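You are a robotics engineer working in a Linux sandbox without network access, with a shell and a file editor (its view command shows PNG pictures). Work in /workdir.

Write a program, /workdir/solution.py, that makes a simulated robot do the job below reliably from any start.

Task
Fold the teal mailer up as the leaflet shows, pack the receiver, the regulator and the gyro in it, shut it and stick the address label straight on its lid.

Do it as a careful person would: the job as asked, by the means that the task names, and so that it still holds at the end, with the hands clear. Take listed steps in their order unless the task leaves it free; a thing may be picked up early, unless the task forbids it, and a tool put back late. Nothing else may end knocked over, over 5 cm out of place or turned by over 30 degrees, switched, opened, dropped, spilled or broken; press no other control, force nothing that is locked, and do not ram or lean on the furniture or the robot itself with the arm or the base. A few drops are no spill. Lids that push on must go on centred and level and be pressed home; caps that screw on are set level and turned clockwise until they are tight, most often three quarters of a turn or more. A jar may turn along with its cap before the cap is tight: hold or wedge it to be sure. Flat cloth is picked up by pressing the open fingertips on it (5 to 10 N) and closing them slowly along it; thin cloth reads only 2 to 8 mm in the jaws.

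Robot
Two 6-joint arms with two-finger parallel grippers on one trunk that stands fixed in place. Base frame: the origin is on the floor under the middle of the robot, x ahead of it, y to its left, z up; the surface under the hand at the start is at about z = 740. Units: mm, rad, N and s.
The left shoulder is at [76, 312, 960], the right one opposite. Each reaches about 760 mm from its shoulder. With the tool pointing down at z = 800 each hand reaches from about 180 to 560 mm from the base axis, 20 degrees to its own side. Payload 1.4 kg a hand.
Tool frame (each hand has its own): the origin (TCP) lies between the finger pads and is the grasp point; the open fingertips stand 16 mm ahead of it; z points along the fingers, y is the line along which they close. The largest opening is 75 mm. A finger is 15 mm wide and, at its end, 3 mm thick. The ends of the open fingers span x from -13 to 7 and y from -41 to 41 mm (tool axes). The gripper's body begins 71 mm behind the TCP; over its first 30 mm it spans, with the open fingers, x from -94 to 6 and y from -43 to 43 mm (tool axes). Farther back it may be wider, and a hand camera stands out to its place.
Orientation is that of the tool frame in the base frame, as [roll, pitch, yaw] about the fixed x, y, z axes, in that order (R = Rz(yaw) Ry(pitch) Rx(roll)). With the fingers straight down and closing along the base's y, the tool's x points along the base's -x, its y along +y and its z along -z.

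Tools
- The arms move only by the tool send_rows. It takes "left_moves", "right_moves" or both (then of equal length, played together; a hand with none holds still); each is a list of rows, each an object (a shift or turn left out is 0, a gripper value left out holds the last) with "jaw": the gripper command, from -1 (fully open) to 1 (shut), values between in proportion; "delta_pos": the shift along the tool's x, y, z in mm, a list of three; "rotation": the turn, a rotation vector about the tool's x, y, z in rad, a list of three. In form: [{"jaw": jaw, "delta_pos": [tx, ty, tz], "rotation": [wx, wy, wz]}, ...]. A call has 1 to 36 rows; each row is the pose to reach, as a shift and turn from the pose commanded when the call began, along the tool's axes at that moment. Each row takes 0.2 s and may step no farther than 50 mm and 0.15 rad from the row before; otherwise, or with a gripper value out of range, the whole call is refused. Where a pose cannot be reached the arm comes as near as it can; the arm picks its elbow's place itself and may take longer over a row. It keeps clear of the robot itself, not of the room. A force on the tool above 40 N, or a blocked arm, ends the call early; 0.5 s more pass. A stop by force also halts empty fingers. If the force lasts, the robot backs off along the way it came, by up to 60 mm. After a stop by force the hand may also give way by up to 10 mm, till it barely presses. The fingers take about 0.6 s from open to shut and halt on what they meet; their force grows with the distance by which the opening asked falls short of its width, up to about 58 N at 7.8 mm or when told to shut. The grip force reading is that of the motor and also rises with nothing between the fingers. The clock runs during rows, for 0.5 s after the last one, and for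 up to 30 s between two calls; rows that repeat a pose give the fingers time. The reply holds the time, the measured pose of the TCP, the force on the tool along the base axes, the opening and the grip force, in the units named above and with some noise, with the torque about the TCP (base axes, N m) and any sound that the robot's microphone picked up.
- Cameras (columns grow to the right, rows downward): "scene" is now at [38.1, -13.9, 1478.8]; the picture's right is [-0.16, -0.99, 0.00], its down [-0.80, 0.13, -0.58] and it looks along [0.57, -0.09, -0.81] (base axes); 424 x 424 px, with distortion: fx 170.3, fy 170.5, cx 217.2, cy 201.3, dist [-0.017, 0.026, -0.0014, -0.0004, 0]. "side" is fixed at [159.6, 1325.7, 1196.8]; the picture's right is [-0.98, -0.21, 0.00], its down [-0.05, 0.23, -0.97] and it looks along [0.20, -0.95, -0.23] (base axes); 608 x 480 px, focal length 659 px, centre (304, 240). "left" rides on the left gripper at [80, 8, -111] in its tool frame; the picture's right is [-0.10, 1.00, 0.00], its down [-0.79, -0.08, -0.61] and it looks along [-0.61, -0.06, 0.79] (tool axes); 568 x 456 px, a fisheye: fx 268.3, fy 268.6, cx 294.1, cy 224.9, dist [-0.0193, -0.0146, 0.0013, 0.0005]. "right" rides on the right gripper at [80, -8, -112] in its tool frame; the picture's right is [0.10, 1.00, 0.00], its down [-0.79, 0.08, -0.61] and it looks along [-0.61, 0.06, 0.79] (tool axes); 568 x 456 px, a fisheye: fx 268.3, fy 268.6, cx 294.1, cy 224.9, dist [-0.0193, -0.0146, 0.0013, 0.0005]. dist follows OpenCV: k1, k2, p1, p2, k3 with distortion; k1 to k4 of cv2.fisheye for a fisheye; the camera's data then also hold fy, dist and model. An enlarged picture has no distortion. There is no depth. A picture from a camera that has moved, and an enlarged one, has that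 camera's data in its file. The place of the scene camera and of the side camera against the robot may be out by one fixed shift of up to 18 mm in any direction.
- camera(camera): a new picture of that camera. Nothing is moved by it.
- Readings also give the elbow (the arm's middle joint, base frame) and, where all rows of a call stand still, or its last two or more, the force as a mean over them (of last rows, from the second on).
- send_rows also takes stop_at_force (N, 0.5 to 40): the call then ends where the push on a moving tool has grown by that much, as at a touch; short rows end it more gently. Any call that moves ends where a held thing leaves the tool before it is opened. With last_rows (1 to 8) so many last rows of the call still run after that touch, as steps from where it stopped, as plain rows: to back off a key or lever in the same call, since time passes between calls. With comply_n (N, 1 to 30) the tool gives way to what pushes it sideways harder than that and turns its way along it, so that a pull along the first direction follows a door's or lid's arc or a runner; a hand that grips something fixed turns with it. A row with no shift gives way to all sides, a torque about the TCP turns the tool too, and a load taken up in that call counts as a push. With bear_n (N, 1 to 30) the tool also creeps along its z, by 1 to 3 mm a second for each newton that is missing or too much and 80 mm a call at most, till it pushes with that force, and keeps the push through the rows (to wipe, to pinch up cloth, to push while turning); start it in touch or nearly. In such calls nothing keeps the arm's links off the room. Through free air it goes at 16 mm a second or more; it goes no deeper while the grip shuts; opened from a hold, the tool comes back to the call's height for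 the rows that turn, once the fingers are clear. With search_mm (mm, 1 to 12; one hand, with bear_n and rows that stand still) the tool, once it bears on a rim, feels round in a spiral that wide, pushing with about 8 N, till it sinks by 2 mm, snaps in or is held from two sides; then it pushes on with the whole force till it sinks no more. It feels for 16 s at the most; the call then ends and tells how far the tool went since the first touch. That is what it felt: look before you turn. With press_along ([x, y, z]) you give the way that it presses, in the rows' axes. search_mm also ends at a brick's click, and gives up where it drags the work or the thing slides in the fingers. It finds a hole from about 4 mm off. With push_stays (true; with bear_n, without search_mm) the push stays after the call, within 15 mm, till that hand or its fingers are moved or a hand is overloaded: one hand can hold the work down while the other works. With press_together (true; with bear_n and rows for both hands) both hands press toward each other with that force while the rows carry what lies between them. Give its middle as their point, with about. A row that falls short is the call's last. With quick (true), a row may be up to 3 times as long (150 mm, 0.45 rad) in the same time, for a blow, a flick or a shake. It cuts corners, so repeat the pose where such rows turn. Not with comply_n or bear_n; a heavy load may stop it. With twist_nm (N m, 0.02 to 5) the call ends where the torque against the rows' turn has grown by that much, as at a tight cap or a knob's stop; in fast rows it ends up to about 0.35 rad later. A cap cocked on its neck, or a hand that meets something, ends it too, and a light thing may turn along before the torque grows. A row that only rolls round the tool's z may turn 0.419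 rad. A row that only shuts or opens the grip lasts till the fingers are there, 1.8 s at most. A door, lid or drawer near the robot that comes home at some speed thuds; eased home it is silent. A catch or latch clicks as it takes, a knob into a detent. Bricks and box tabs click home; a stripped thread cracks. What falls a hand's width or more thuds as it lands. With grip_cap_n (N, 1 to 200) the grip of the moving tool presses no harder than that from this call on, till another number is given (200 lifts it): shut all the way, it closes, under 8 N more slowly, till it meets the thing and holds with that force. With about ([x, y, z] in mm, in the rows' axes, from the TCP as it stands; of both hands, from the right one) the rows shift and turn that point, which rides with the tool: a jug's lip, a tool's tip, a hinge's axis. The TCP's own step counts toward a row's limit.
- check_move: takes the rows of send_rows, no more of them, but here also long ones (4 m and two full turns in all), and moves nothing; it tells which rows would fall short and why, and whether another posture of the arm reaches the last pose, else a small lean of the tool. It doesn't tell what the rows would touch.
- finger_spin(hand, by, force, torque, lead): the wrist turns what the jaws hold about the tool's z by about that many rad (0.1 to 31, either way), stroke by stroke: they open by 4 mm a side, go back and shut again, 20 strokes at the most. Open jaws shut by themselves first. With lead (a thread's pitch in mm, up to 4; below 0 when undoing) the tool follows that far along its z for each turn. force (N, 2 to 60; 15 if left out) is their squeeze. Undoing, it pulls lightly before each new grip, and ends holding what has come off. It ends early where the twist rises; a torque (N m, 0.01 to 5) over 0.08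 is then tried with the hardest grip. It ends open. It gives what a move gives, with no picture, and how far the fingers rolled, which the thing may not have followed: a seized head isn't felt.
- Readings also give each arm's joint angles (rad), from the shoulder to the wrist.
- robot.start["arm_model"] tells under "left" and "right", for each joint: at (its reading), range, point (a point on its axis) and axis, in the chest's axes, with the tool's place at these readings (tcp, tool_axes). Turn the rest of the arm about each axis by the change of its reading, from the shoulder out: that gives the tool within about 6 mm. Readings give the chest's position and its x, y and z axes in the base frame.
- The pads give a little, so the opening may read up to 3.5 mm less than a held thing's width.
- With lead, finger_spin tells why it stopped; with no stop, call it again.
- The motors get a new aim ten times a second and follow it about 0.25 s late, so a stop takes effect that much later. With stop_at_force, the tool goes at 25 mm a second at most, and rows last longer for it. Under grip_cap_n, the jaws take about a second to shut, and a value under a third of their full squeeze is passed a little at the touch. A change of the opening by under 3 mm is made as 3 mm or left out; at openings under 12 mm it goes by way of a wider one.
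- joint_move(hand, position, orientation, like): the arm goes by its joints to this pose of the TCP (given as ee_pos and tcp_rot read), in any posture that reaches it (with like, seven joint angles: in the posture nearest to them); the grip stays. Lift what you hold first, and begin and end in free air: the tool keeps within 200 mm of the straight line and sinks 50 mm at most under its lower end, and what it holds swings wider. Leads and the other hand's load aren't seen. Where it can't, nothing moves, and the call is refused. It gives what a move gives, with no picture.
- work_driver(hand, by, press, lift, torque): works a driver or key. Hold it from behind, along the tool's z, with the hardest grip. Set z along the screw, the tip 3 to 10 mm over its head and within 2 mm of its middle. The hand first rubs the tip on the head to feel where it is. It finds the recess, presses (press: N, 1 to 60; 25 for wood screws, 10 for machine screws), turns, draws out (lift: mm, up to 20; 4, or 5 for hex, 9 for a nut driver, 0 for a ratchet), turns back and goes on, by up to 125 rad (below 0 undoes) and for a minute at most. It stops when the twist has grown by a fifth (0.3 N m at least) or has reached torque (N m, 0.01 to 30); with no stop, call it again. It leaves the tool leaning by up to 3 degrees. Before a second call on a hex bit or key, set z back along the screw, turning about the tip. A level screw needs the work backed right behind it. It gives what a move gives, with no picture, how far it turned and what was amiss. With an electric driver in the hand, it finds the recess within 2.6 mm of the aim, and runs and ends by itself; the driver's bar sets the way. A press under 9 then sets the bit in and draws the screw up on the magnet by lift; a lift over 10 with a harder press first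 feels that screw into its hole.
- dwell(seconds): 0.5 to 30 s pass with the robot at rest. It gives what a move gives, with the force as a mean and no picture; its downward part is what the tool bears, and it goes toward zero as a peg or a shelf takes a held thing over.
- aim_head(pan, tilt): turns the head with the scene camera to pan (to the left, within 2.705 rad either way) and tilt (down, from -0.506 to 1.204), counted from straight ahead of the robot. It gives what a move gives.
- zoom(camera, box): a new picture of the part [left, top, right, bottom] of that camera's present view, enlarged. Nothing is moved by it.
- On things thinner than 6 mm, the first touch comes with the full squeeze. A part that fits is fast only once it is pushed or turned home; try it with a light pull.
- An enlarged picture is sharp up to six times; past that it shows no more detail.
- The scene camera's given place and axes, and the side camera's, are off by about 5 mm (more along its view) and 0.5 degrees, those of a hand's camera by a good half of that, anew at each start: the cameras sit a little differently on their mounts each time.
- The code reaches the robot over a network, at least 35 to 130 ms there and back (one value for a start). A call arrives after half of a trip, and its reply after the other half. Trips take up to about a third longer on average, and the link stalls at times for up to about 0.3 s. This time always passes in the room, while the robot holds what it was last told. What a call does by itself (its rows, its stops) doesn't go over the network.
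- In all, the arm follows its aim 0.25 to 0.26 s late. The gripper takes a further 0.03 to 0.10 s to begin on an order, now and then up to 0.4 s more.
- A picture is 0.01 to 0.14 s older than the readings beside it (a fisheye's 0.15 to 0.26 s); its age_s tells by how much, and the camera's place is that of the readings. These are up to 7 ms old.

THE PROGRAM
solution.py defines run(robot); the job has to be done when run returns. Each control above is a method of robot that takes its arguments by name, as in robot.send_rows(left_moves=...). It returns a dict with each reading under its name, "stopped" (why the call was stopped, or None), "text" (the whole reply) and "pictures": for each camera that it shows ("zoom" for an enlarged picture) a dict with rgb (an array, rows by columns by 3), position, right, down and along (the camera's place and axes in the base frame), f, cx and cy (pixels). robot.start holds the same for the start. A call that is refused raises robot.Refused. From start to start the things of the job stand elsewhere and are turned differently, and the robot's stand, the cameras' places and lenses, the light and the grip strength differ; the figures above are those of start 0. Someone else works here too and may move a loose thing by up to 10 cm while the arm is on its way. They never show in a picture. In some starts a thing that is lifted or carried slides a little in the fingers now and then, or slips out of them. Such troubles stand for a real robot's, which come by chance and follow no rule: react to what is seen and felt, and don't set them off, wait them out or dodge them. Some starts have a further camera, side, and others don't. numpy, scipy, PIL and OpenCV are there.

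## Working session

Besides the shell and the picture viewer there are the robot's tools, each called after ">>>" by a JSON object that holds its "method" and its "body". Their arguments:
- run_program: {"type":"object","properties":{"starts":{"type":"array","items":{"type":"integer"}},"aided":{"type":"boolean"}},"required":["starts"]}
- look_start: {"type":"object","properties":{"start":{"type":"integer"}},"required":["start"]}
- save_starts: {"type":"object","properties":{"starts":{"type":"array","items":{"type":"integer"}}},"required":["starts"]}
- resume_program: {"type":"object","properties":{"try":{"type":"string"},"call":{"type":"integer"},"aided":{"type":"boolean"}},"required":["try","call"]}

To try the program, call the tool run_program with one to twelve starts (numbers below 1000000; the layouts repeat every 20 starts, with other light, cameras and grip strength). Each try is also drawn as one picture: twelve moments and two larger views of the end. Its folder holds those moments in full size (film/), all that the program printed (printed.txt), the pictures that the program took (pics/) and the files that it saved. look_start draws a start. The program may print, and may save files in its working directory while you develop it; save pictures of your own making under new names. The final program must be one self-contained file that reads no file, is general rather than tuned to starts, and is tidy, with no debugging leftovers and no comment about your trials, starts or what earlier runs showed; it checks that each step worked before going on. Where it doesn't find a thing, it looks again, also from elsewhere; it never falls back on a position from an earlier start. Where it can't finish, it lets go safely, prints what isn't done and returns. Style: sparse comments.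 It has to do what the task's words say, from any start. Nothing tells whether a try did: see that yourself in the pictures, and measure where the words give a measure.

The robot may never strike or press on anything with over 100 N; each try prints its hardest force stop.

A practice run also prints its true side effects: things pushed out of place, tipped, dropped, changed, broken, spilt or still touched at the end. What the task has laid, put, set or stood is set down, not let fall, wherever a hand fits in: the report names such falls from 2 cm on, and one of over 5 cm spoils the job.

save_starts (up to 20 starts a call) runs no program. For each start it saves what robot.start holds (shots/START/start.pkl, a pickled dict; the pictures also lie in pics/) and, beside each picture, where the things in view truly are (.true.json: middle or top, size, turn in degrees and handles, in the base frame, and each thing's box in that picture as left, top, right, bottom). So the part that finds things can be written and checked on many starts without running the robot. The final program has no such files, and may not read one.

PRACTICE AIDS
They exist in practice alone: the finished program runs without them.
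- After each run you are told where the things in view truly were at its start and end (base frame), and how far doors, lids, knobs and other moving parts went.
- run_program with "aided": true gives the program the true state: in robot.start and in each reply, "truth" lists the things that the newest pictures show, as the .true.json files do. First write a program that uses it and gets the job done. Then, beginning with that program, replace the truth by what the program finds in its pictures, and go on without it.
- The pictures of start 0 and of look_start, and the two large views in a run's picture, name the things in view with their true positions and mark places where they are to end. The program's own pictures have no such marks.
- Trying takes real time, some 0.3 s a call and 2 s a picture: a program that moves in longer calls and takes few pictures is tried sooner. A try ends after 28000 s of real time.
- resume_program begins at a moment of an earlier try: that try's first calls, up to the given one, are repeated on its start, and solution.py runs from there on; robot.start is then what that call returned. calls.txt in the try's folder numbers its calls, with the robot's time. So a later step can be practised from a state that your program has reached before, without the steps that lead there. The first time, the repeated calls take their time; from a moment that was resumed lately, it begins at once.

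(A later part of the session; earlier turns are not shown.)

```bash
cd /workdir; sed -n 1,395p dev/steps.py
```

```text
class Job(Base):
    def press(self, s, p, R, jaw, force, via=(), work=None):
        """Brings the holding hand down on a point and has it press there."""
        p = V(*p) - corner(R, -UP)
        self.go(s, work, [at(F=FREE), *via, at(p + UP * 28, R, jaw), at(p + UP * 11)])
        self.go(s, hold=[at(p - UP), at(F=-force * UP)], speed=16)

    def off(self, s, height):
        """The holding hand's place, lifted to this height."""
        return at(self.tip(s, 1) * V(1, 1, 0) + UP * height)

    def pry(self, s, panel, edge, R, width, push, lift, top):
        """Stands one finger pad against a flap's edge, pushes toward its crease and rises till it stays up."""
        out = V(*PANELS[panel][2], 0)
        lead = -width / 2 * R[:, 1] * np.sign(R[:, 1] @ out) + UP * 5 * abs(R[2, 0])
        start = V(*edge) + lead + 9 * out
        self.go(s, [at(start + UP * 36, R, jaw_for(width)), at(start + UP * 11)])
        self.settle(self.hands(s)[0])
        self.go(s, [at(start - UP), at(F=-2 * UP), at(V(*edge) + lead - UP, F=-1.5 * out - 2 * UP)], speed=13)
        brace = lambda f: at(F=0.5 * f * out - 18 * UP)
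        ramp = np.linspace(2, push[0], 5)
        way = [at(F=-f * out - 3 * UP) for f in ramp]
        for a, f in np.linspace((0, push[0]), (top, push[1]), 8)[1:]:
            along, across = out * cosd(a) + UP * sind(a), UP * cosd(a) - out * sind(a)
            way.append(at(folded(panel, edge, {panel: a}) + lead, F=lift * min(a / 14, 1) * across - f * along))
        self.go(s, way, [brace(f) for f in ramp], speed=30)
        self.st(s, 'pried')  #D
        back = folded(panel, edge, {panel: top / 2}) + lead
        self.go(s, [at(back, F=FREE), at(back + 10 * out + 25 * UP)], brace(0), speed=80)
        self.st(s, 'free')  #D

    def choose_start(self):
        """The side to begin on, and the place nearest to the blank's own where both hands work on it with ease."""
        O, M, taken, best = self.O, self.M, cKDTree(np.vstack([self.taken, UP])), (np.inf,)
        outline = np.vstack([P[0, ::5] for P in CARDS.values()])
        work, hold = [at((110, 183, 48), PRY), self.grip(70)], [at((-68, 165, 30), PIN), at((-70, 0, 0), HOLD)]
        moves = product(range(-120, 31, 30), range(-90, 91, 30), range(-36, 37, 12), (1, -1))
        for toll, dx, dy, spin, s in sorted((np.hypot(x, y) / 20 + abs(a) / 6 + 4 * any((x, y, a)), x, y, a, s) for x, y, a, s in moves):
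            if toll > best[0]:
                break
            self.O, self.M = O + V(dx, dy, 0), rz(np.radians(spin)) @ M
            room = taken.query(self.O + outline @ self.M.T)[0].min() if toll else 99
            beside = taken.query(self.O + self.M @ V(175 * s, 183, 0))[0]
            lack = V(12 - room, 40 - beside, self.edge + 60 - self.O[0], *(25 - V(*self.ease(s, work, hold))))
            best = min(best, (toll + (np.maximum(lack, 0) ** 2).sum() / 15, s, self.O.tolist(), spin))
        self.O, self.M = O, M
        print('start', best)  #D
        return best[1], V(*best[2]), rz(np.radians(best[3])) @ M

    def glide(self, s, O, M, work, hold, **extra):
        """Takes the mailer's frame to a new place, with both hands riding along."""
        O0, M0, spin, ways = self.O, self.M, turn_of(self.M.T @ M), {h: [] for h in self.hands(s)}
        for t in np.linspace(0, 1, 5)[1:]:
            self.O, self.M = O0 + (O - O0) * t, M0 @ turn(spin * t)
            for way, pose in zip(ways.values(), (work, hold)):
                way.append(self.world(s, pose))
        self.move(ways, **extra)

    def drag(self, O, M, spot):
        """Both hands press on the mailer and slide it."""
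        def both(*way, **extra):
            self.go(1, list(way), [mirrored(w) for w in way], **extra)
        p = V(*spot) - corner(DRAG, -UP)
        hover = at(p + UP * 60, DRAG, SHUT)
        self.fly(1, hover, mirrored(hover))
        both(at(p + UP * 11))
        both(at(p - UP), at(F=-4 * UP), speed=16)
        pulls = [at(p - UP, DRAG, F=1.8 * self.M.T @ unit(O + M @ (p * V(s, 1, 0)) - self.O - self.M @ (p * V(s, 1, 0))) - 4 * UP) for s in (1, -1)]
        self.glide(1, O, M, pulls[0], at(*mirrored(pulls[0])[:3], pulls[1][3]), speed=50)
        self.st(1, 'dragged', True)  #D
        both(at(F=-2 * UP), at(F=FREE), hover, speed=100)

    def pinch_wing(self, s):
        self.fly(s, at((115, 140, 70), PRY, jaw_for(60)), at((-80, 125, 70), PIN, OPEN))
        self.press(s, (-68, 165, CARD), PIN, OPEN, 18)
        self.pry(s, 'wing+', (135.4, 183, 0), PRY, 60, (12, 12), 4, 52)
        L = self.grip(0)[1]
        low = V(124, 184, 3) + 30 * L[:, 1] * np.sign(L[2, 1])
        self.go(s, [at(low + V(30, 0, 35), L), at(low + V(30, 0, 0))], speed=100)
        self.go(s, [at(low), self.grip(0), at(jaw=SHUT)], speed=50, grip_cap_n=20)
        self.st(s, 'pinch')  #D
        need(self.pinches(s), 'pinch missed')

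    def grip(self, back, front=0, across=0, along=0, wing=None):
        """The pose of the hand that pinches the wing, with the base tipped up about the front crease."""
        B, c, a = rx(np.radians(front)), V(0, -FRONT, 0), back + front
        Q, t = fold({'back': back, 'wing+': np.interp(a, (80, 110), (55, 30)) if wing is None else wing})['wing+']
        R = B @ Q @ rz(np.radians(min(a * 0.75 - 15, 54))) @ ori((-1, 0, 0), (0, -1, 0))
        return at(c + B @ (Q @ V(121, 184, CARD / 2) + t - c) + 10 * R[:, 2], R, F=rx(np.radians(a)) @ V(0, along, across))

    def lift_lid(self, s):
        self.press(s, (-70, 0, CARD), HOLD, SHUT, 16, [self.off(s, 28)])
        self.go(s, [self.grip(a, 0, 3) for a in np.linspace(0, 70, 7)[1:]], speed=80)
        self.wait(2)
        self.st(s, 'top')  #D
        self.go(s, [self.grip(a) for a in (60, 50, 40)], speed=90)
        self.go(s, hold=[at(F=FREE), self.off(s, 30)])
        self.st(s, 'rest')  #D

    def first_folds(self, s, O):
        """Breaks the long creases, and on the way carries the blank by its wing to where it is folded."""
        self.pinch_wing(s)
        self.lift_lid(s)
        self.glide(s, O, SQUARE, self.grip(40), at((-130, -40, 70), HOLD), speed=70)
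        self.st(s, 'carried')  #D
        self.angles = {'back': 40, 'wing' + TAG[s]: 55}
        self.locate('back')
        self.st(s, 'located')  #D
        self.break_front(s)

    def break_front(self, s):
        self.press(s, (40, -76, CARD), lean(0.45, 0.46, 180), SHUT, 17, work=self.grip(40))
        self.go(s, [self.grip(a, 0, 3, -np.interp(a, (40, 70), (1, 4))) for a in np.linspace(40, 98, 7)[1:]], speed=80)
        self.wait(3)
        self.st(s, 'upright')  #D
        self.go(s, [self.grip(a) for a in (84, 70, 56)] + [self.grip(54, f, 0.5, 2.5) for f in range(10, 61, 10)], speed=80)
        self.st(s, 'top')  #D
        self.go(s, [self.grip(54, 60, 0.5, 2.5, wing) for wing in (10, -10, -28)], speed=80)
        self.wait(2)
        self.st(s, 'untwisted')  #D
        self.go(s, [self.grip(55, 56, 0.5, 1.5, -12), self.grip(58, 46, 0.7, wing=0), self.grip(56, 35, wing=0), at(jaw=OPEN), at()], speed=80)
        self.go(s, [at(self.tip(s) - 55 * self.grip(56, 35, wing=0)[1][:, 2]), at(jaw=SHUT)], grip_cap_n=200)
        self.go(s, hold=[at(F=FREE), at((40, -74, 20))], speed=15)
        self.go(s, hold=[at((30, -75, 60)), at((-170, -40, 150))])
        self.fly(s, at((170, -40, 150), ori((-1, 0.35, -1), (1, -1, 0))))
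        self.st(s, 'free')  #D

    def crease_front(self, rest):
        R = lean(-0.9, 0.08, -4)

        def push(a, force=0, gap=0):
            edge = folded('front', (34, -119.3, 0), {'front': a})
            face = folded('front', (34, -np.interp(a, (90, 135), (96, 104)), 0), {'front': a})
            tip = edge - UP * min(20, edge[2] - 8) if a < 85 else face
            way = V(-0.1, sind(max(a, 90)), min(cosd(a), 0.2 * cosd(a)))
            return at(tip + V(0, 37.5 - gap, 4), R, OPEN, force * way)
        start = push(rest, 0, 11)[0]
        self.press(1, (-55, 30, CARD), lean(0.55, 0, 180), jaw_for(30), 20, work=[at(start + UP * 60, R, OPEN), at(start + UP * 25)])
        self.go(1, at(start), speed=40)
        angles = np.linspace(rest, 138, 11)
        force = np.interp(angles, (rest, 50, 80, 95, 120, 138), (1, 3, 4.2, 5.5, 6.5, 9))
        self.go(1, [push(*af) for af in zip(angles, force)], [at(F=(0, -0.3 * f, -20)) for f in force], speed=40)
        self.wait(3)
        self.st(1, 'over')  #D
        self.go(1, [push(120, 4), push(100, 1), push(84), push(68), at(push(68)[0] + V(30, 0, 60))], at(F=(0, 0, -20)), speed=90)
        self.st(1, 'free')  #D

    def on_lid(self, a, force=0, y=238, clear=0, drag=0):
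        """The shut fingers behind the back wall or the lid, with the wall at this angle."""
        R = ori(blend(a, (40, 90, 122), [(-1, 0.65, -0.6), (-1, 0.25, -0.7), (-0.8, -0.1, -1)]), (0, -1, np.interp(a, (40, 75), (-0.9, 0))))
        panel = 'tuck' if y > TUCK else 'lid' if y > LID else 'back'
        p, R, jaw, F = behind(panel, (np.interp(y, (106, 238), (36, 58)), y), {'back': a}, R, force)
        return at(p + V(clear, 0, 0), R, jaw, F - drag * force * V(0, cosd(a), sind(a)))

    def crease_back(self, rest):
        push = self.on_lid
        self.press(1, (-203, 0, CARD), lean(0.55, 0, 180), OPEN, 18, [self.off(1, 28), at((-203, 0, 40))], work=[at((150, -20, 160)), push(75, clear=50)])
        self.go(1, [push(rest + 10, clear=42), push(rest - 9, clear=42), push(rest - 9)], speed=120)
        self.go(1, [push(a, np.interp(a, (rest, rest * 1.8), (0, 2.6))) for a in np.linspace(rest, 134, 10)], speed=110)
        self.st(1, 'tuck')  #D
        self.go(1, [push(133, 170 / (y - FRONT), y, drag=0.5) for y in (215, 185, 160, 140)], speed=70)
        self.st(1, 'wall')  #D
        for force in (7, 9.5, 11.5, 13.5):
            self.go(1, push(147, force, 140, drag=0.15), speed=25)
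            _, y, z = self.felt(1)
            self.st(1, (force, round(np.degrees(np.arctan2(z - CARD / 2, y - FRONT)))))  #D
            if np.degrees(np.arctan2(z - CARD / 2, y - FRONT)) > 146:
                break
        self.wait(3)
        self.st(1, 'over')  #D
        self.go(1, [push(138, 2, 140), push(122, 0, 175)] + [push(a) for a in (116, 104, 92, 79)] + [push(79, clear=90)], speed=140)
        self.st(1, 'free')  #D

    def hold_front(self, s, via=(), work=None):
        """The holding hand pinches the front wall, keeps it upright and bears on it."""
        p, R = PINCH
        self.go(s, work, [*via, at(p + V(0, -8, 55), R, OPEN)])
        self.go(s, hold=at(p + V(0, -8, 0)), speed=90)
        self.go(s, hold=[at(p, jaw=jaw_for(20)), at(jaw=SHUT), at(), at(), at(F=-15 * UP)], speed=15)
        self.st(s, 'holds', True)  #D
        need(self.pinches(s, 1), 'front wall missed')

    def stand_back(self, s):
        push = self.on_lid
        self.go(s, [at((190, 40, 170)), push(60, clear=90), push(60)])
        self.go(s, [push(75, 0.5), push(92, 1.5)], speed=110)
        self.st(s, 'stood')  #D
        self.go(s, [push(78), push(78, clear=90), at((200, 0, 170))])
        self.st(s, 'free')  #D

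    def fold_ear(self, s, wall):
        keys = {'back': [(-1.15, -0.17, -86), (-1.25, -0.2, -82), (-1.7, -0.2, -87), (-2, 0.4, -100), (-1.7, 1.1, -120), (-1.25, 1.35, -146)],
                'front': [(-0.6, 0.3, 16), (-0.65, 0.4, 16), (-0.9, 0.45, 11), (-1, 0.35, 9), (-1, 0.25, 9), (-1, 0.1, 10)]}[wall]

        def push(e, force=0):
            R = lean(*blend(e, range(0, 151, 30), keys))
            return behind(wall + ' ear+', blend(e, (30, 100), [(132, 80), (127, 85)]) * (1, 1 if wall == 'back' else -1), {wall: np.interp(e, (80, 150), (87, 77 if wall == 'back' else 87)), wall + ' ear+': e}, R, force)
        start = push(-42)
        self.go(s, [at(start[0] + (V(50, 0, 55) if wall == 'back' else V(10, 0, 70)), start[1], SHUT), start])
        self.go(s, [push(e, np.interp(e, (0, 150), (1.5, 2.6))) for e in range(-26, 157, 13)], speed=70)
        self.wait(4)
        self.st(s, wall)  #D
        self.go(s, [push(e) for e in (130, 105, 80, 65)] + [at(push(65)[0] + V(45, -10, 55))], speed=100)
        self.st(s, 'free')  #D

    def raise_side(self, s):
        """Lifts the whole side flap, sparing its two outer creases, and pushes it upright."""
        R = lean(-0.45, 0.55, -90)
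        edge = lambda x, z, F=FREE: at((x + 2, -4, z + 2), R, SHUT, F)
        self.pry(s, 'outer+', (222, 0, 0), lean(-0.14, 0.25, -90), 40, (6, 0.8), 1.5, 55)
        self.go(s, [edge(250, 85), edge(245, 14)])
        self.st(s, 'outside')  #D
        self.go(s, [edge(205, 14)] + [edge(SIDE + r * cosd(a), r * sind(a), 1.6 * V(-sind(a), 0, cosd(a)))
                                      for a, r in zip((15, 30, 45, 60, 74, 86, 97), (110, 108, 104, 100, 96, 92, 90))], speed=70)
        self.st(s, 'raised')  #D

    def roll_side(self, s):
        def bend(a, r, force, width=66):
            R = lean(np.interp(a, (45, 120), (-0.45, -0.05)), 0.58, -90)
            top = min(max(a - 13, 0.55 * a), 95)
            Q, t = fold({'outer+': 90, 'top+': top, 'inner+': a - top})['inner+']
            tip = Q @ V(INNER + r, -12, 0) + t - corner(R, Q[:, 2]) * V(0, 1, 1) - 1.5 * Q[:, 2] * V(1, 0, 0)
            force = force * blend(a, (20, 45, 90, 135), [(-1, 0, -0.25), (-0.8, 0, -0.6), (-0.2, 0, -1), (0.2, 0, -1)])
            return at(tip + R[:, 1] * np.sign(R[0, 1]) * width / 2, R, jaw_for(width), force)
        self.go(s, bend(5, 22, 1.5), speed=80)
        self.st(s, 'open')  #D
        way = [bend(*w) for w in ((18, 22, 4.5), (32, 22, 7), (48, 22, 6), (66, 22, 5.5), (84, 23, 5.5), (102, 26, 6), (118, 29, 7), (135, 34, 5), (148, 40, 3.8))]
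        for k in range(0, 9, 3):  #D
            self.go(s, way[k:k+3], [at(F=(-0.6 * w[3][0], 0, -15)) for w in way[k:k+3]], speed=26)
            self.st(s, 'rolling')  #D
        self.st(s, 'rolled')  #D
        need(self.felt(s)[2] < 35, 'not rolled')
        for attempt in range(2):
            if self.seat(s):
                return
            self.go(s, [at((90, -35, 90), lean(-0.05, 0.58, -90), jaw_for(50))])
        need(False, 'not seated')

    def seat(self, s):
        """Squeezes the rolled wall shut, drags its tabs into the slots and presses them home."""
        self.go(s, at((90, -10, 20), lean(-0.05, 0.58, -90), F=FREE), at(F=-15 * UP), speed=40)
        self.go(s, at(jaw=jaw_for(35)))
        for squeeze in range(5):
            self.go(s, [at(jaw=jaw_for(24))] * 2 + [at(jaw=SHUT)] * 3)
            self.st(s, 'shut')  #D
            if self.width(self.hands(s)[0]) < 12.5:
                break
        if self.clicks < 2:
            self.go(s, at(jaw=SHUT), grip_cap_n=9)
            self.go(s, [at(F=-14 * UP), at((90, -10, 13))] + [at()] * 3, speed=12)
            self.st(s, 'slid')  #D
        self.go(s, [at(F=FREE), at(jaw=jaw_for(35)), at(), at(), at((90, -28, 90))], grip_cap_n=200)
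        self.go(s, [at((86, -15, 90), lean(-0.1, 0.45, -60), SHUT), at((86, -8, 78))])
        self.st(s, 'let go')  #D
        self.go(s, [at((86, -6, 66)), at(F=-22 * UP), at()], speed=15)
        self.st(s, 'pressed')  #D
        self.go(s, [at(F=FREE), at((92, -20, 95))])
        return self.clicks >= 2

    def shift(self, s, y):
        """The holding hand slides the mailer along the table and sets it square."""
        self.go(s, hold=at(F=FREE))
        self.O, self.M = V(self.depth, y, TABLE), SQUARE
        self.go(s, hold=[at(*PINCH), at(), at(F=-15 * UP)], speed=70)
        self.st(s, 'shifted', True)  #D

    def let_go(self, s):
        self.go(s, hold=[at(F=FREE), at(jaw=jaw_for(30)), at(), at(self.tip(s, 1) + V(-20, 0, 60))], speed=100)
        self.go(s, hold=mirrored(at(*ASIDE, SHUT)))

    def close_side(self, s):
        self.fold_ear(s, 'back')
        if s < 0:
            self.stand_back(s)
        self.fold_ear(s, 'front')
        self.see(s, 'ears'); self.mark()  #D
        self.clicks = 0
        self.raise_side(s)
        self.roll_side(s)

    def fold_tuck(self, s):
        """Pinches the tuck flap from the side and rolls it forward."""
        def grip(t, lid=-3, F=FREE, out=0):
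            Q, c = fold({'back': BACK, 'lid': lid, 'tuck': t})['tuck']
            R = Q @ rz(np.radians(26)) @ ori((-1, 0, 0), (0, -1, 0))
            return at(Q @ V(58, TUCK + 33, CARD / 2) + c - out * R[:, 2], R, F=F)
        self.go(s, [at((180, 30, 200), lean(-1.15, 0.1, -10), OPEN), grip(0, out=60)])
        self.go(s, [grip(0), at(jaw=SHUT), at(), at()], speed=90, grip_cap_n=20)
        self.st(s, 'pinch')  #D
        need(self.pinches(s), 'pinch missed')
        self.go(s, [grip(t, -t / 5.5, (0, 0.4 + t / 130, -t / 60)) for t in np.linspace(0, 99, 9)[1:]])
        self.wait(2)
        self.st(s, 'over')  #D
        self.go(s, [grip(78, -9, (0, 0.5, 0)), grip(55), at(jaw=jaw_for(24)), at(), grip(55, out=60)], grip_cap_n=200)
        self.st(s, 'free')  #D

    def twist_wing(self, s):
        """Pinches a wing and twists it forward."""
        def grip(w, out=0, jaw=None):
            Q, c = fold({'back': BACK, 'wing+': w})['wing+']
            R = Q @ rz(np.radians(38)) @ ori((-1, 0, 0), (0, -1, 0))
            return at(Q @ V(114, 178, CARD / 2) + c - out * R[:, 2], R, jaw)
        self.go(s, [at((200, 20, 170), lean(-1.2, 0.2, -15)), grip(0, 60, OPEN)])
        self.go(s, [grip(0), at(jaw=SHUT), at(), at()], speed=90, grip_cap_n=20)
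        self.st(s, 'pinch')  #D
        need(self.pinches(s), 'pinch missed')
        self.go(s, [grip(w) for w in np.linspace(0, 113, 8)[1:]])
        self.wait(2)
        self.st(s, 'over')  #D
        self.go(s, [grip(w) for w in (95, 78, 60)] + [at(jaw=jaw_for(30)), at(), grip(60, 60)], grip_cap_n=200)
        self.st(s, 'free')  #D

    def squeeze_wing(self, s):
        """Folds a wing flat against the lid, so that it stays square to it."""
        R = lean(-2.25, 0, 0)
        fork = lambda x, near, far, F=FREE: at((x, (near + far) / 2, 126), R, jaw_for(far - near), F)
        self.go(s, [at((140, 40, 160), R, jaw_for(56)), fork(114, 24, 80)])
        self.go(s, [fork(100, 24, 80), fork(85, 24, 78, (-2.5, 0, 0)), fork(72, 25, 68, (-3, 0, 0)), fork(56, 30, 64, (-1.5, 0, 0))], speed=35)
        self.st(s, 'swept')  #D
        self.go(s, [fork(50, 38, 61), at((48, 57, 126), jaw=SHUT), at(), at()], speed=35, grip_cap_n=8)
        self.wait(3)
        self.st(s, 'over')  #D
        self.go(s, [fork(50, 30, 66), fork(70, 15, 72), fork(100, 15, 75), at((160, 30, 150), lean(-1.5, 0.1, -10))], speed=80, grip_cap_n=200)
        self.st(s, 'free')  #D

    def straddle(self, l, t, r, gap=0, tilt=None, width=None):
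        """One fingertip on the tuck flap, r from its crease, the other behind the lid."""
        (P, a), (Q, b) = (fold({'back': 90, 'lid': l, 'tuck': t})[n] for n in ('lid', 'tuck'))
        R = rx(np.radians(0.6 * l - 4 if tilt is None else tilt)) @ lean(np.interp(l, (10, 65), (-1, -0.6)), 0, 0)
        span = R[:, 1] * np.sign(R[1, 1])
        near = Q @ V(0, TUCK + r, 0) + b - corner(R, Q[:, 2]) * V(0, 1, 1) + 3 * span * (span @ Q[:, 2] > 0)
        if width is None:
            width = gap + (P @ V(0, TUCK, 0) + a - near) @ P[:, 2] / (span @ P[:, 2])
        bend = 175 / r
        force = bend * Q[:, 2] + (l > 9) * (np.interp(l, (14, 30), (170, 240)) - bend * (r + 109 * cosd(t))) / 90 * P[:, 2]
        return at(near + span * width / 2, R, jaw_for(width), force)

    def curl_tuck(self, s):
        """Lays the fingers' sloping edge across the tuck flap's end, bears it down and comes to straddle the crease."""
        R = lean(-0.9, 0, -122)
        bear = lambda t: at(folded('tuck', (25, 285, 0), {'back': 90, 'lid': 2, 'tuck': t}) - V(0, 12, 5.5) - corner(R, -UP), R, SHUT,
                            np.interp(t, (50, 95), (0, 4)) * V(0, 0.4, -0.9))
        start = bear(48)[0]
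        self.go(s, [at(start + V(60, 0, 30), R, SHUT), at(start + 12 * UP)])
        self.settle(self.hands(s)[0])
        self.st(s, 'above')  #D
        for t in (50, 65, 80, 95, 114):
            self.go(s, bear(t), speed=40)
            self.st(s, t)  #D
        for x, r, R in ((20, 46, lean(-0.9, 0.15, -105)), (10, 40, lean(-1, 0.45, -55))):
            self.go(s, behind('tuck', (x, TUCK + r), {'back': 90, 'lid': 1, 'tuck': 118}, R, 185 / r), speed=40)
            self.st(s, r)  #D
        self.go(s, self.straddle(1, 118, 38, tilt=36, width=0))
        self.st(s, 'rolled')  #D
        self.go(s, [self.straddle(1, 118, 38, tilt=36, width=w) for w in range(14, 63, 8)])
        self.st(s, 'opened')  #D
        self.go(s, [self.straddle(1, 118, 38, tilt=tilt, width=62) for tilt in (18, -2)])
        self.st(s, 'astride')  #D
        self.go(s, [self.straddle(3, 116, 36, gap) for gap in (21, 15, 9, 3)], speed=25)
        self.st(s, 'closed')  #D

    def shut_lid(self, s):
        """One hand backs the box; the other steers lid and tuck flap in."""
        straddle = self.straddle
        stop = behind('back', (-20, 104), {'back': 90}, ori((0.78, -0.1, -0.6), (0, -1, 0)))
        self.fly(s, hold=at(stop[0] + V(-100, 22, 50), stop[1], SHUT))
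        self.go(s, hold=at(stop[0] + V(0, 16, 0)))
        self.go(s, hold=stop, speed=30)
        self.st(s, 'backed', True)  #D
        for way in (((14, 114, 35),), ((26, 114, 34),), ((38, 114, 33),), ((50, 114, 32),), ((62, 114, 31),), ((72, 112, 31),)):
            self.settle(self.hands(s)[0])
            self.go(s, [straddle(*w) for w in way], [at(F=(0, min(-straddle(*w)[3][1], 0), 0)) for w in way], speed=35)
            self.st(s, way[-1][:2], True)  #D

        def press(l, tilt, width, force):
            R = rx(np.radians(tilt)) @ lean(-0.6, 0, 0)
            P, a = fold({'back': 90, 'lid': l})['lid']
            tip = P @ V(0, TUCK - 16, 0) + a - corner(R, P[:, 2]) * V(0, 1, 1)
            return at(tip - width / 2 * R[:, 1] * np.sign(R[1, 1]), R, jaw_for(width), force * P[:, 2])
        self.go(s, press(75, 20, 36, 3.5), at(F=FREE), speed=30)
        self.st(s, 'rolled')  #D
        self.go(s, press(80, 5, 50, 3.5), speed=30)
        self.st(s, 'opened')  #D
        self.go(s, press(90, 5, 60, 4.5), speed=30)
        self.st(s, 'down')  #D
        for f in (8, 12):
            self.go(s, at(F=-f * UP))
            self.st(s, f)  #D
        self.wait(3)
        self.go(s, [at(F=FREE), at((0, -60, 130))], [at(stop[0] + V(0, 16, 0)), at(stop[0] + V(-100, 22, 50))], speed=60)
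        self.st(s, 'free')  #D

    def spot(self, cam, colour, shape, centre, reach, turns=range(0, 180, 10), rise=1):
        """Looks for a solid of one colour around a place. Gives where it stands and how it is turned, or None."""
        shift, spin, score = search(cam, colour, [shape + centre], centre, reach, turns, 2)
```

```bash
cd /workdir; cat dev/box.py dev/poses.py; sed -n 1,62p dev/eyes.py; sed -n 145,183p dev/eyes.py; cat dev/devlib.py
```

```text
# ---------------------------------------------------------------- the mailer
# Its frame: the middle of the base on the table, x along it to the right, y toward the lid.

CARD = 3.0
FRONT, SIDE, EAR, LID, TUCK, WING, TOP, INNER = 56.5, 93.2, 90.0, 119.1, 228.4, 83.0, 156.3, 163.05


def both(half):
    return half + [(-x, y) for x, y in half[::-1]]


def make_panels():
    """For each panel: its parent, a point of its crease, the way it extends, its flat outline."""
    ear = [(90, 60), (138.6, 60), (142.2, 63.5), (142.2, 101.5), (117.4, 115.4), (90, 117.5)]
    wing = [(83, 121.5), (95, 125), (108, 132), (121, 145.3), (135.4, 167.8), (135.4, 203), (83, 221.7)]
    panels = {
        'base': (None, (0, 0), (0, 1), both([(SIDE, -FRONT), (SIDE, FRONT)])),
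        'front': ('base', (0, -FRONT), (0, -1), both([(4, -109), (10, -114), (11, -119.3), (90, -119.3), (90, -FRONT)])),
        'back': ('base', (0, FRONT), (0, 1), both([(90, FRONT), (90, LID)])),
        'lid': ('back', (0, LID), (0, 1), both([(82.7, LID), (82.7, TUCK)])),
        'tuck': ('lid', (0, TUCK), (0, 1), both([(77, TUCK), (77, 266), (74.5, 275), (67, 282.5), (58, 285)]))}
    for s, tag in ((1, '+'), (-1, '-')):
        for name, parent, at, outline in (
                ('front ear', 'front', EAR, [(x, -y) for x, y in ear[::-1]]), ('back ear', 'back', EAR, ear),
                ('wing', 'lid', WING, wing),
                ('outer', 'base', SIDE, [(SIDE, -56.8), (TOP, -56.8), (TOP, 56.8), (SIDE, 56.8)]),
                ('top', 'outer' + tag, TOP, [(TOP, -53.3), (INNER, -53.3), (INNER, 53.3), (TOP, 53.3)]),
                ('inner', 'top' + tag, INNER, [(INNER, -53.3), (224, -50.7), (224, 50.7), (INNER, 53.3)])):
            panels[name + tag] = (parent, (s * at, 0), (s, 0), [(s * x, y) for x, y in outline[::s]])
    return panels


PANELS = make_panels()


def fold(angles):
    """For each panel the turn and shift that take its flat points to their places."""
    frames = {}
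    for name, (parent, at, way, _) in PANELS.items():
        R, t = frames.get(parent, (np.eye(3), np.zeros(3)))
        Q = turn(V(way[1], -way[0], 0) * np.radians(angles.get(name, 0)))
        c = V(*at, CARD / 2)
        frames[name] = (R @ Q, t + R @ (c - Q @ c))
    return frames


def folded(panel, point, angles):
    R, t = fold(angles)[panel]
    return R @ V(*point) + t


# ---------------------------------------------------------------- the job
# Steps are written for the right hand at work and the left one holding; s = -1 mirrors them.

SHUT, OPEN = 1.0, -1.0
UP = V(0, 0, 1)
FREE = (0, 0, 0)
BACK = 88
TAG = {1: '+', -1: '-'}
WALLS = {s: {name + tag: 90 for name in ('front ear', 'back ear', 'outer', 'top', 'inner')} for s, tag in TAG.items()}
# colour, size and place along the mailer
PARTS = {'receiver': ('green', (56, 34, 16), 0), 'gyro': ('yellow', (42, 30, 16), 48), 'regulator': ('blue', (52, 32, 18), -48)}
LABEL, LABEL_Z = block(85, 70, 0.2), TABLE + 75


def finger_edges():
    back = np.arange(0, 72, 2.0)
    slope, thick = np.interp(back, (0, 48, 59, 69), (-6, -48, -60, -94)), np.interp(back, (0, 28, 76), (3, 7, 25))
    return np.vstack([np.stack([x + 0 * back, y, -back], 1) for x in (slope, 6.5) for y in (thick, 0 * back)])


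FINGER = finger_edges()


def jaw_for(width):
    return 1 - width / 37.5


def at(p=None, R=None, jaw=None, F=None):
    return p, R, jaw, F


def lean(x, y, heading):
    """Fingers down and leaning toward x and y, the camera on the side given in degrees."""
    return ori((x, y, -1), (cosd(heading), sind(heading), 0))


SQUARE = rz(-np.pi / 2)
PRY, PIN, HOLD, DRAG = lean(-0.09, 0.2, -90), lean(0.45, 0.35, -142), lean(0.35, 0, 188), lean(-0.6, 0.25, -15)
ASIDE = V(230, -40, 170), lean(-0.3, 0.2, -60)
PINCH = V(-56, -58.3, 38), lean(0.75, 0.05, 180)


def mirrored(point):
    p, R, jaw, F = point
    flip = V(-1, 1, 1)
    return (None if p is None else flip * p, None if R is None else flip[:, None] * R * V(1, -1, 1), jaw, None if F is None else flip * F)


def corner(R, way):
    """From the middle of the shut fingertips to their corner that lies farthest this way."""
    return R @ (np.tanh(8 * (R.T @ V(*way))) * V(6.5, 3, 0))


def blend(x, keys, values):
    return V(*[np.interp(x, keys, column) for column in np.transpose(values)])


def behind(panel, point, angles, R, force=0.0):
    """The shut fingers just touching a panel's outer face, their tips at this point of it."""
    Q, t = fold(angles)[panel]
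    P = np.vstack([FINGER, FINGER * V(1, -1, 1)]) @ R.T @ Q + V(*point, 0)
    outline = np.array(PANELS[panel][3], np.float32)
    depth = max(z for x, y, z in P if cv2.pointPolygonTest(outline, (x, y), True) > -1)
    return at(Q @ V(*point, -depth) + t, R, SHUT, force * Q[:, 2])


class Stuck(Exception):
    pass


def need(done, trouble):
    if not done:
        raise Stuck(trouble)


VIEWS = [((140, -30, 190), (0, 0.6, -125)), ((140, 100, 190), (-1.6, 0.2, -160)), ((140, 40, 150), (-1.6, 0.6, -90)),
         ((80, 40, 150), (-1.6, 0.6, 15)), ((80, 100, 120), (-1, -0.15, 15)), ((140, 100, 45), (0, 0.2, -55)),
         ((140, -30, 45), (0, -0.15, -55)), ((110, 30, 45), (-0.3, 0.55, -90))]


class Eyes(Motion):
    """Keeps track of the mailer (O, M, angles) and moves the hands in its frame."""

    def __init__(self, robot):
        super().__init__(robot)
        self.O, self.M, self.angles = V(400, 0, TABLE), SQUARE, {}
        self.head, self.scene, self.mount = np.zeros(6), None, {}
        for h, arm in self.arm.items():
            cam, (p, R) = camera_of(robot.start['pictures'][h]), arm.read
            self.mount[h] = R.T @ (cam['p'] - p), R.T @ cam['R']

    def hands(self, s):
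        return HANDS[::s]

    def world(self, s, point):
        p, R, jaw, F = (*point, None, None, None)[:4]
        M = self.M * V(s, 1, 1)
        return (None if p is None else self.O + M @ V(*p), None if R is None else M @ R * V(1, s, 1), jaw,
                None if F is None else M @ V(*F))

    def go(self, s, work=None, hold=None, speed=180.0, rate=0.65, **extra):
        paths = {h: [self.world(s, w) for w in (way if isinstance(way, list) else [way])]
                 for h, way in zip(self.hands(s), (work, hold)) if way is not None}
        return self.move(paths, speed, rate, **extra)

    def fly(self, s, work=None, hold=None):
        return self.travel({h: self.world(s, w)[:3] for h, w in zip(self.hands(s), (work, hold)) if w is not None})

    def pair(self, spot, p, R):
        """Both hands go to mirrored poses about a spot on the table."""
        self.travel({h: (spot + SQUARE @ (V(s, 1, 1) * p), SQUARE * V(s, 1, 1) @ R * V(1, s, 1), SHUT) for h, s in SIGN.items()})

    def park(self):
        self.pair(V(400, 0, TABLE), (400, -170, 210), lean(0, 0, -125))

    def tip(self, s, k=0):
        """Where the working (k = 0) or the holding hand's fingertips are meant to be."""
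        return V(s, 1, 1) * (self.M.T @ (self.aim(self.hands(s)[k])[0] - self.O))

    def felt(self, s, k=0):
        """Where they are."""
        return V(s, 1, 1) * (self.M.T @ (self.pose(self.hands(s)[k])[0] - self.O))

    def pinches(self, s, k=0):
        return 1.2 < self.width(self.hands(s)[k]) < 8

    def wait(self, seconds):
        self.call('dwell', seconds=seconds)
        return agree > 100 and share > 0.8

    def locate(self, *creases):
        """Finds the mailer anew, with the angles of these creases. Gives how far it had moved, or None."""
        def model(x):
            return mailer(O + V(*x[:2], 0), rz(x[2]) @ M, {**self.angles, **angles(x)})

        def angles(x):
            return {name: self.angles.get(name, 0) + a for name, a in zip(creases, x[3:])}
        O, M = self.O, self.M
        for wide in (False, True):
            if wide:
                shift, spin, _ = search(self.scene_view(O, 420), 'teal', mailer(O, M, self.angles), O, 130, range(-45, 46, 3), 4)
                O, M = O + shift, rz(spin) @ M
            cam = self.scene_view(O + M @ V(0, 70, 30), 290)
            x, _, agree, share = fit(cam, 'teal', model, (10, 10, 0.06, *[10] * len(creases)), 18)
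            print('  locate', wide, x[:2], np.degrees(x[2]).round(1), {k: round(a) for k, a in angles(x).items()}, agree, round(share, 2))  #D
            if agree > 50 and share > 0.7:
                O, M = O + V(*x[:2], 0), rz(x[2]) @ M
                moved = np.linalg.norm(O - self.O) + 200 * np.linalg.norm(turn_of(M @ self.M.T))
                self.O, self.M, self.angles = O, M, {**self.angles, **angles(x)}
                return moved

    def survey(self):
        """Notes which parts of the table other things take up."""
        cam = self.scene_view(V(400, 0, TABLE), 540)
        self.edge = min(P[..., 0].min() for P in mailer(self.O, self.M, {}))
        grid = np.stack(np.meshgrid(np.arange(self.edge + 10, 800, 5), np.arange(-520, 520, 5), TABLE), -1)[:, :, 0]
        taken = ~np.isin(sample(cam['kinds'], project(cam, grid)), (KIND['table'], KIND['teal']))
        self.taken = grid[cv2.morphologyEx(np.uint8(taken), cv2.MORPH_OPEN, np.ones((3, 3), np.uint8)) > 0]

    def corridor(self):
        """The bounds of the free table to the right and left of where the mailer is folded."""
        y = self.taken[np.abs(self.taken[:, 0] - 400) < 80, 1]
        return y[y < self.O[1] - 80].max(initial=-480), y[y > self.O[1] + 80].min(initial=480)

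    def ease(self, s, work=(), hold=()):
        return [self.arm[h].ease(*self.world(s, w)[:2]) for h, way in zip(self.hands(s), (work, hold)) for w in way]

import pickle, base64
np.set_printoptions(precision=1, suppress=True, linewidth=200)
SHORT = {'front wall':'F','back wall':'B','lid':'L','right outer wall':'Ro','right wall top':'Rt','right inner wall':'Ri','left outer wall':'Lo','left wall top':'Lt','left inner wall':'Li','right front ear':'Rfe','left front ear':'Lfe','right back ear':'Rbe','left back ear':'Lbe','right lid wing':'Rw','left lid wing':'Lw','tuck flap':'T'}
class Base(Eyes):
    def __init__(s, robot):
        s.log = []; s.T = {}; s.n = 0
        (Motion if STATE else Eyes).__init__(s, robot)
        if STATE:
            st = pickle.loads(base64.b64decode(STATE))
            for h in HANDS: s.arm[h].__dict__.update(st['arm'][h])
            s.__dict__.update(st['vars'])
    def mark(s):
        pickle.dump(dict(arm={h: s.arm[h].__dict__ for h in HANDS}, vars={k: v for k, v in s.__dict__.items() if k not in ('log', 'robot', 'arm', 'reply')}), open(f'state{s.n}.pkl', 'wb')); print('MARK', s.n)
    def note(s, r):
        for t in r.get('truth', []): s.T[t['name'].replace('teal mailer ', '')] = t
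        return super().note(r)
    def call(s, name, **k):
        r = super().call(name, **k); s.n += 1; s.log.append((name, k, r))
        e = ' | '.join(l for l in r['text'].split('\n') if not l.startswith(('left_', 'right_', 'clock', 'chest', 'head', 'left joints allow', 'right joints allow', 'stops so far')))
        if e and name not in ('zoom', 'camera'): print(f'[{s.n}]  !', e[:250])
        return r
    def frame(s):
        m = s.T['teal mailer']; s.O = V(m['centre'][0], m['centre'][1], 740); s.M = rz(np.radians(m['yaw']))
    def st(s, sd, tag='', both=False, only=False):
        tr = {t['name'].replace('teal mailer ', ''): t for t in s.reply.get('truth', [])}
        m = tr.get('teal mailer'); S = V(sd,1,1); I = lambda v: ','.join(f'{x:.0f}' for x in np.round(v)+0.)
        mm = '' if m is None else f"box {I(s.M.T@(V(*m['centre'])-s.O))} {m['yaw']-np.degrees(np.arctan2(s.M[1,0], s.M[0,0])):.0f}" + (f" t{m['tilt']}" if m['tilt'] else '')
        o = ''
        for h in HANDS[::sd][:1+both-only]:
            o += f" {h[0]} {I(S*(s.M.T@(s.pose(h)[0]-s.O)))} d {I(S*(s.M.T@(s.aim(h)[0]-s.pose(h)[0])))} F {I(S*(s.M.T@V(*s.reply[h+'_force'])))}" + (f" w{s.width(h):.0f}" if s.width(h) > 1 else '')
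        print(f'[{s.n}]', tag, o, mm, ' '.join(f"{SHORT.get(n, n)}={t['now']:.0f}" for n, t in tr.items() if 'now' in t and abs(t['now']) > 1.5))
    def lk(s, cam, P, half): return s.scene_view(s.O+s.M@V(*P), half)
    def see(s, sd, tag): s.lk('scene', (0, 70, 30), 290); s.st(sd, tag)
    def lab(s, sd, tag):
        s.lk('scene', (0, 0, 70), 110); t = s.T['address label']; m = s.T['teal mailer']; s.st(sd, tag, True)
        print('   label', rz(-np.radians(m['yaw']))@(V(*t['centre'])-m['centre']), t['yaw']-m['yaw'], t['tilt'], t['foot_top_z'])
    def cam(s, c): return s.call('camera', camera=c)
    def save(s): s.mark(); pickle.dump(s.log, open('log.pkl', 'wb'))
```

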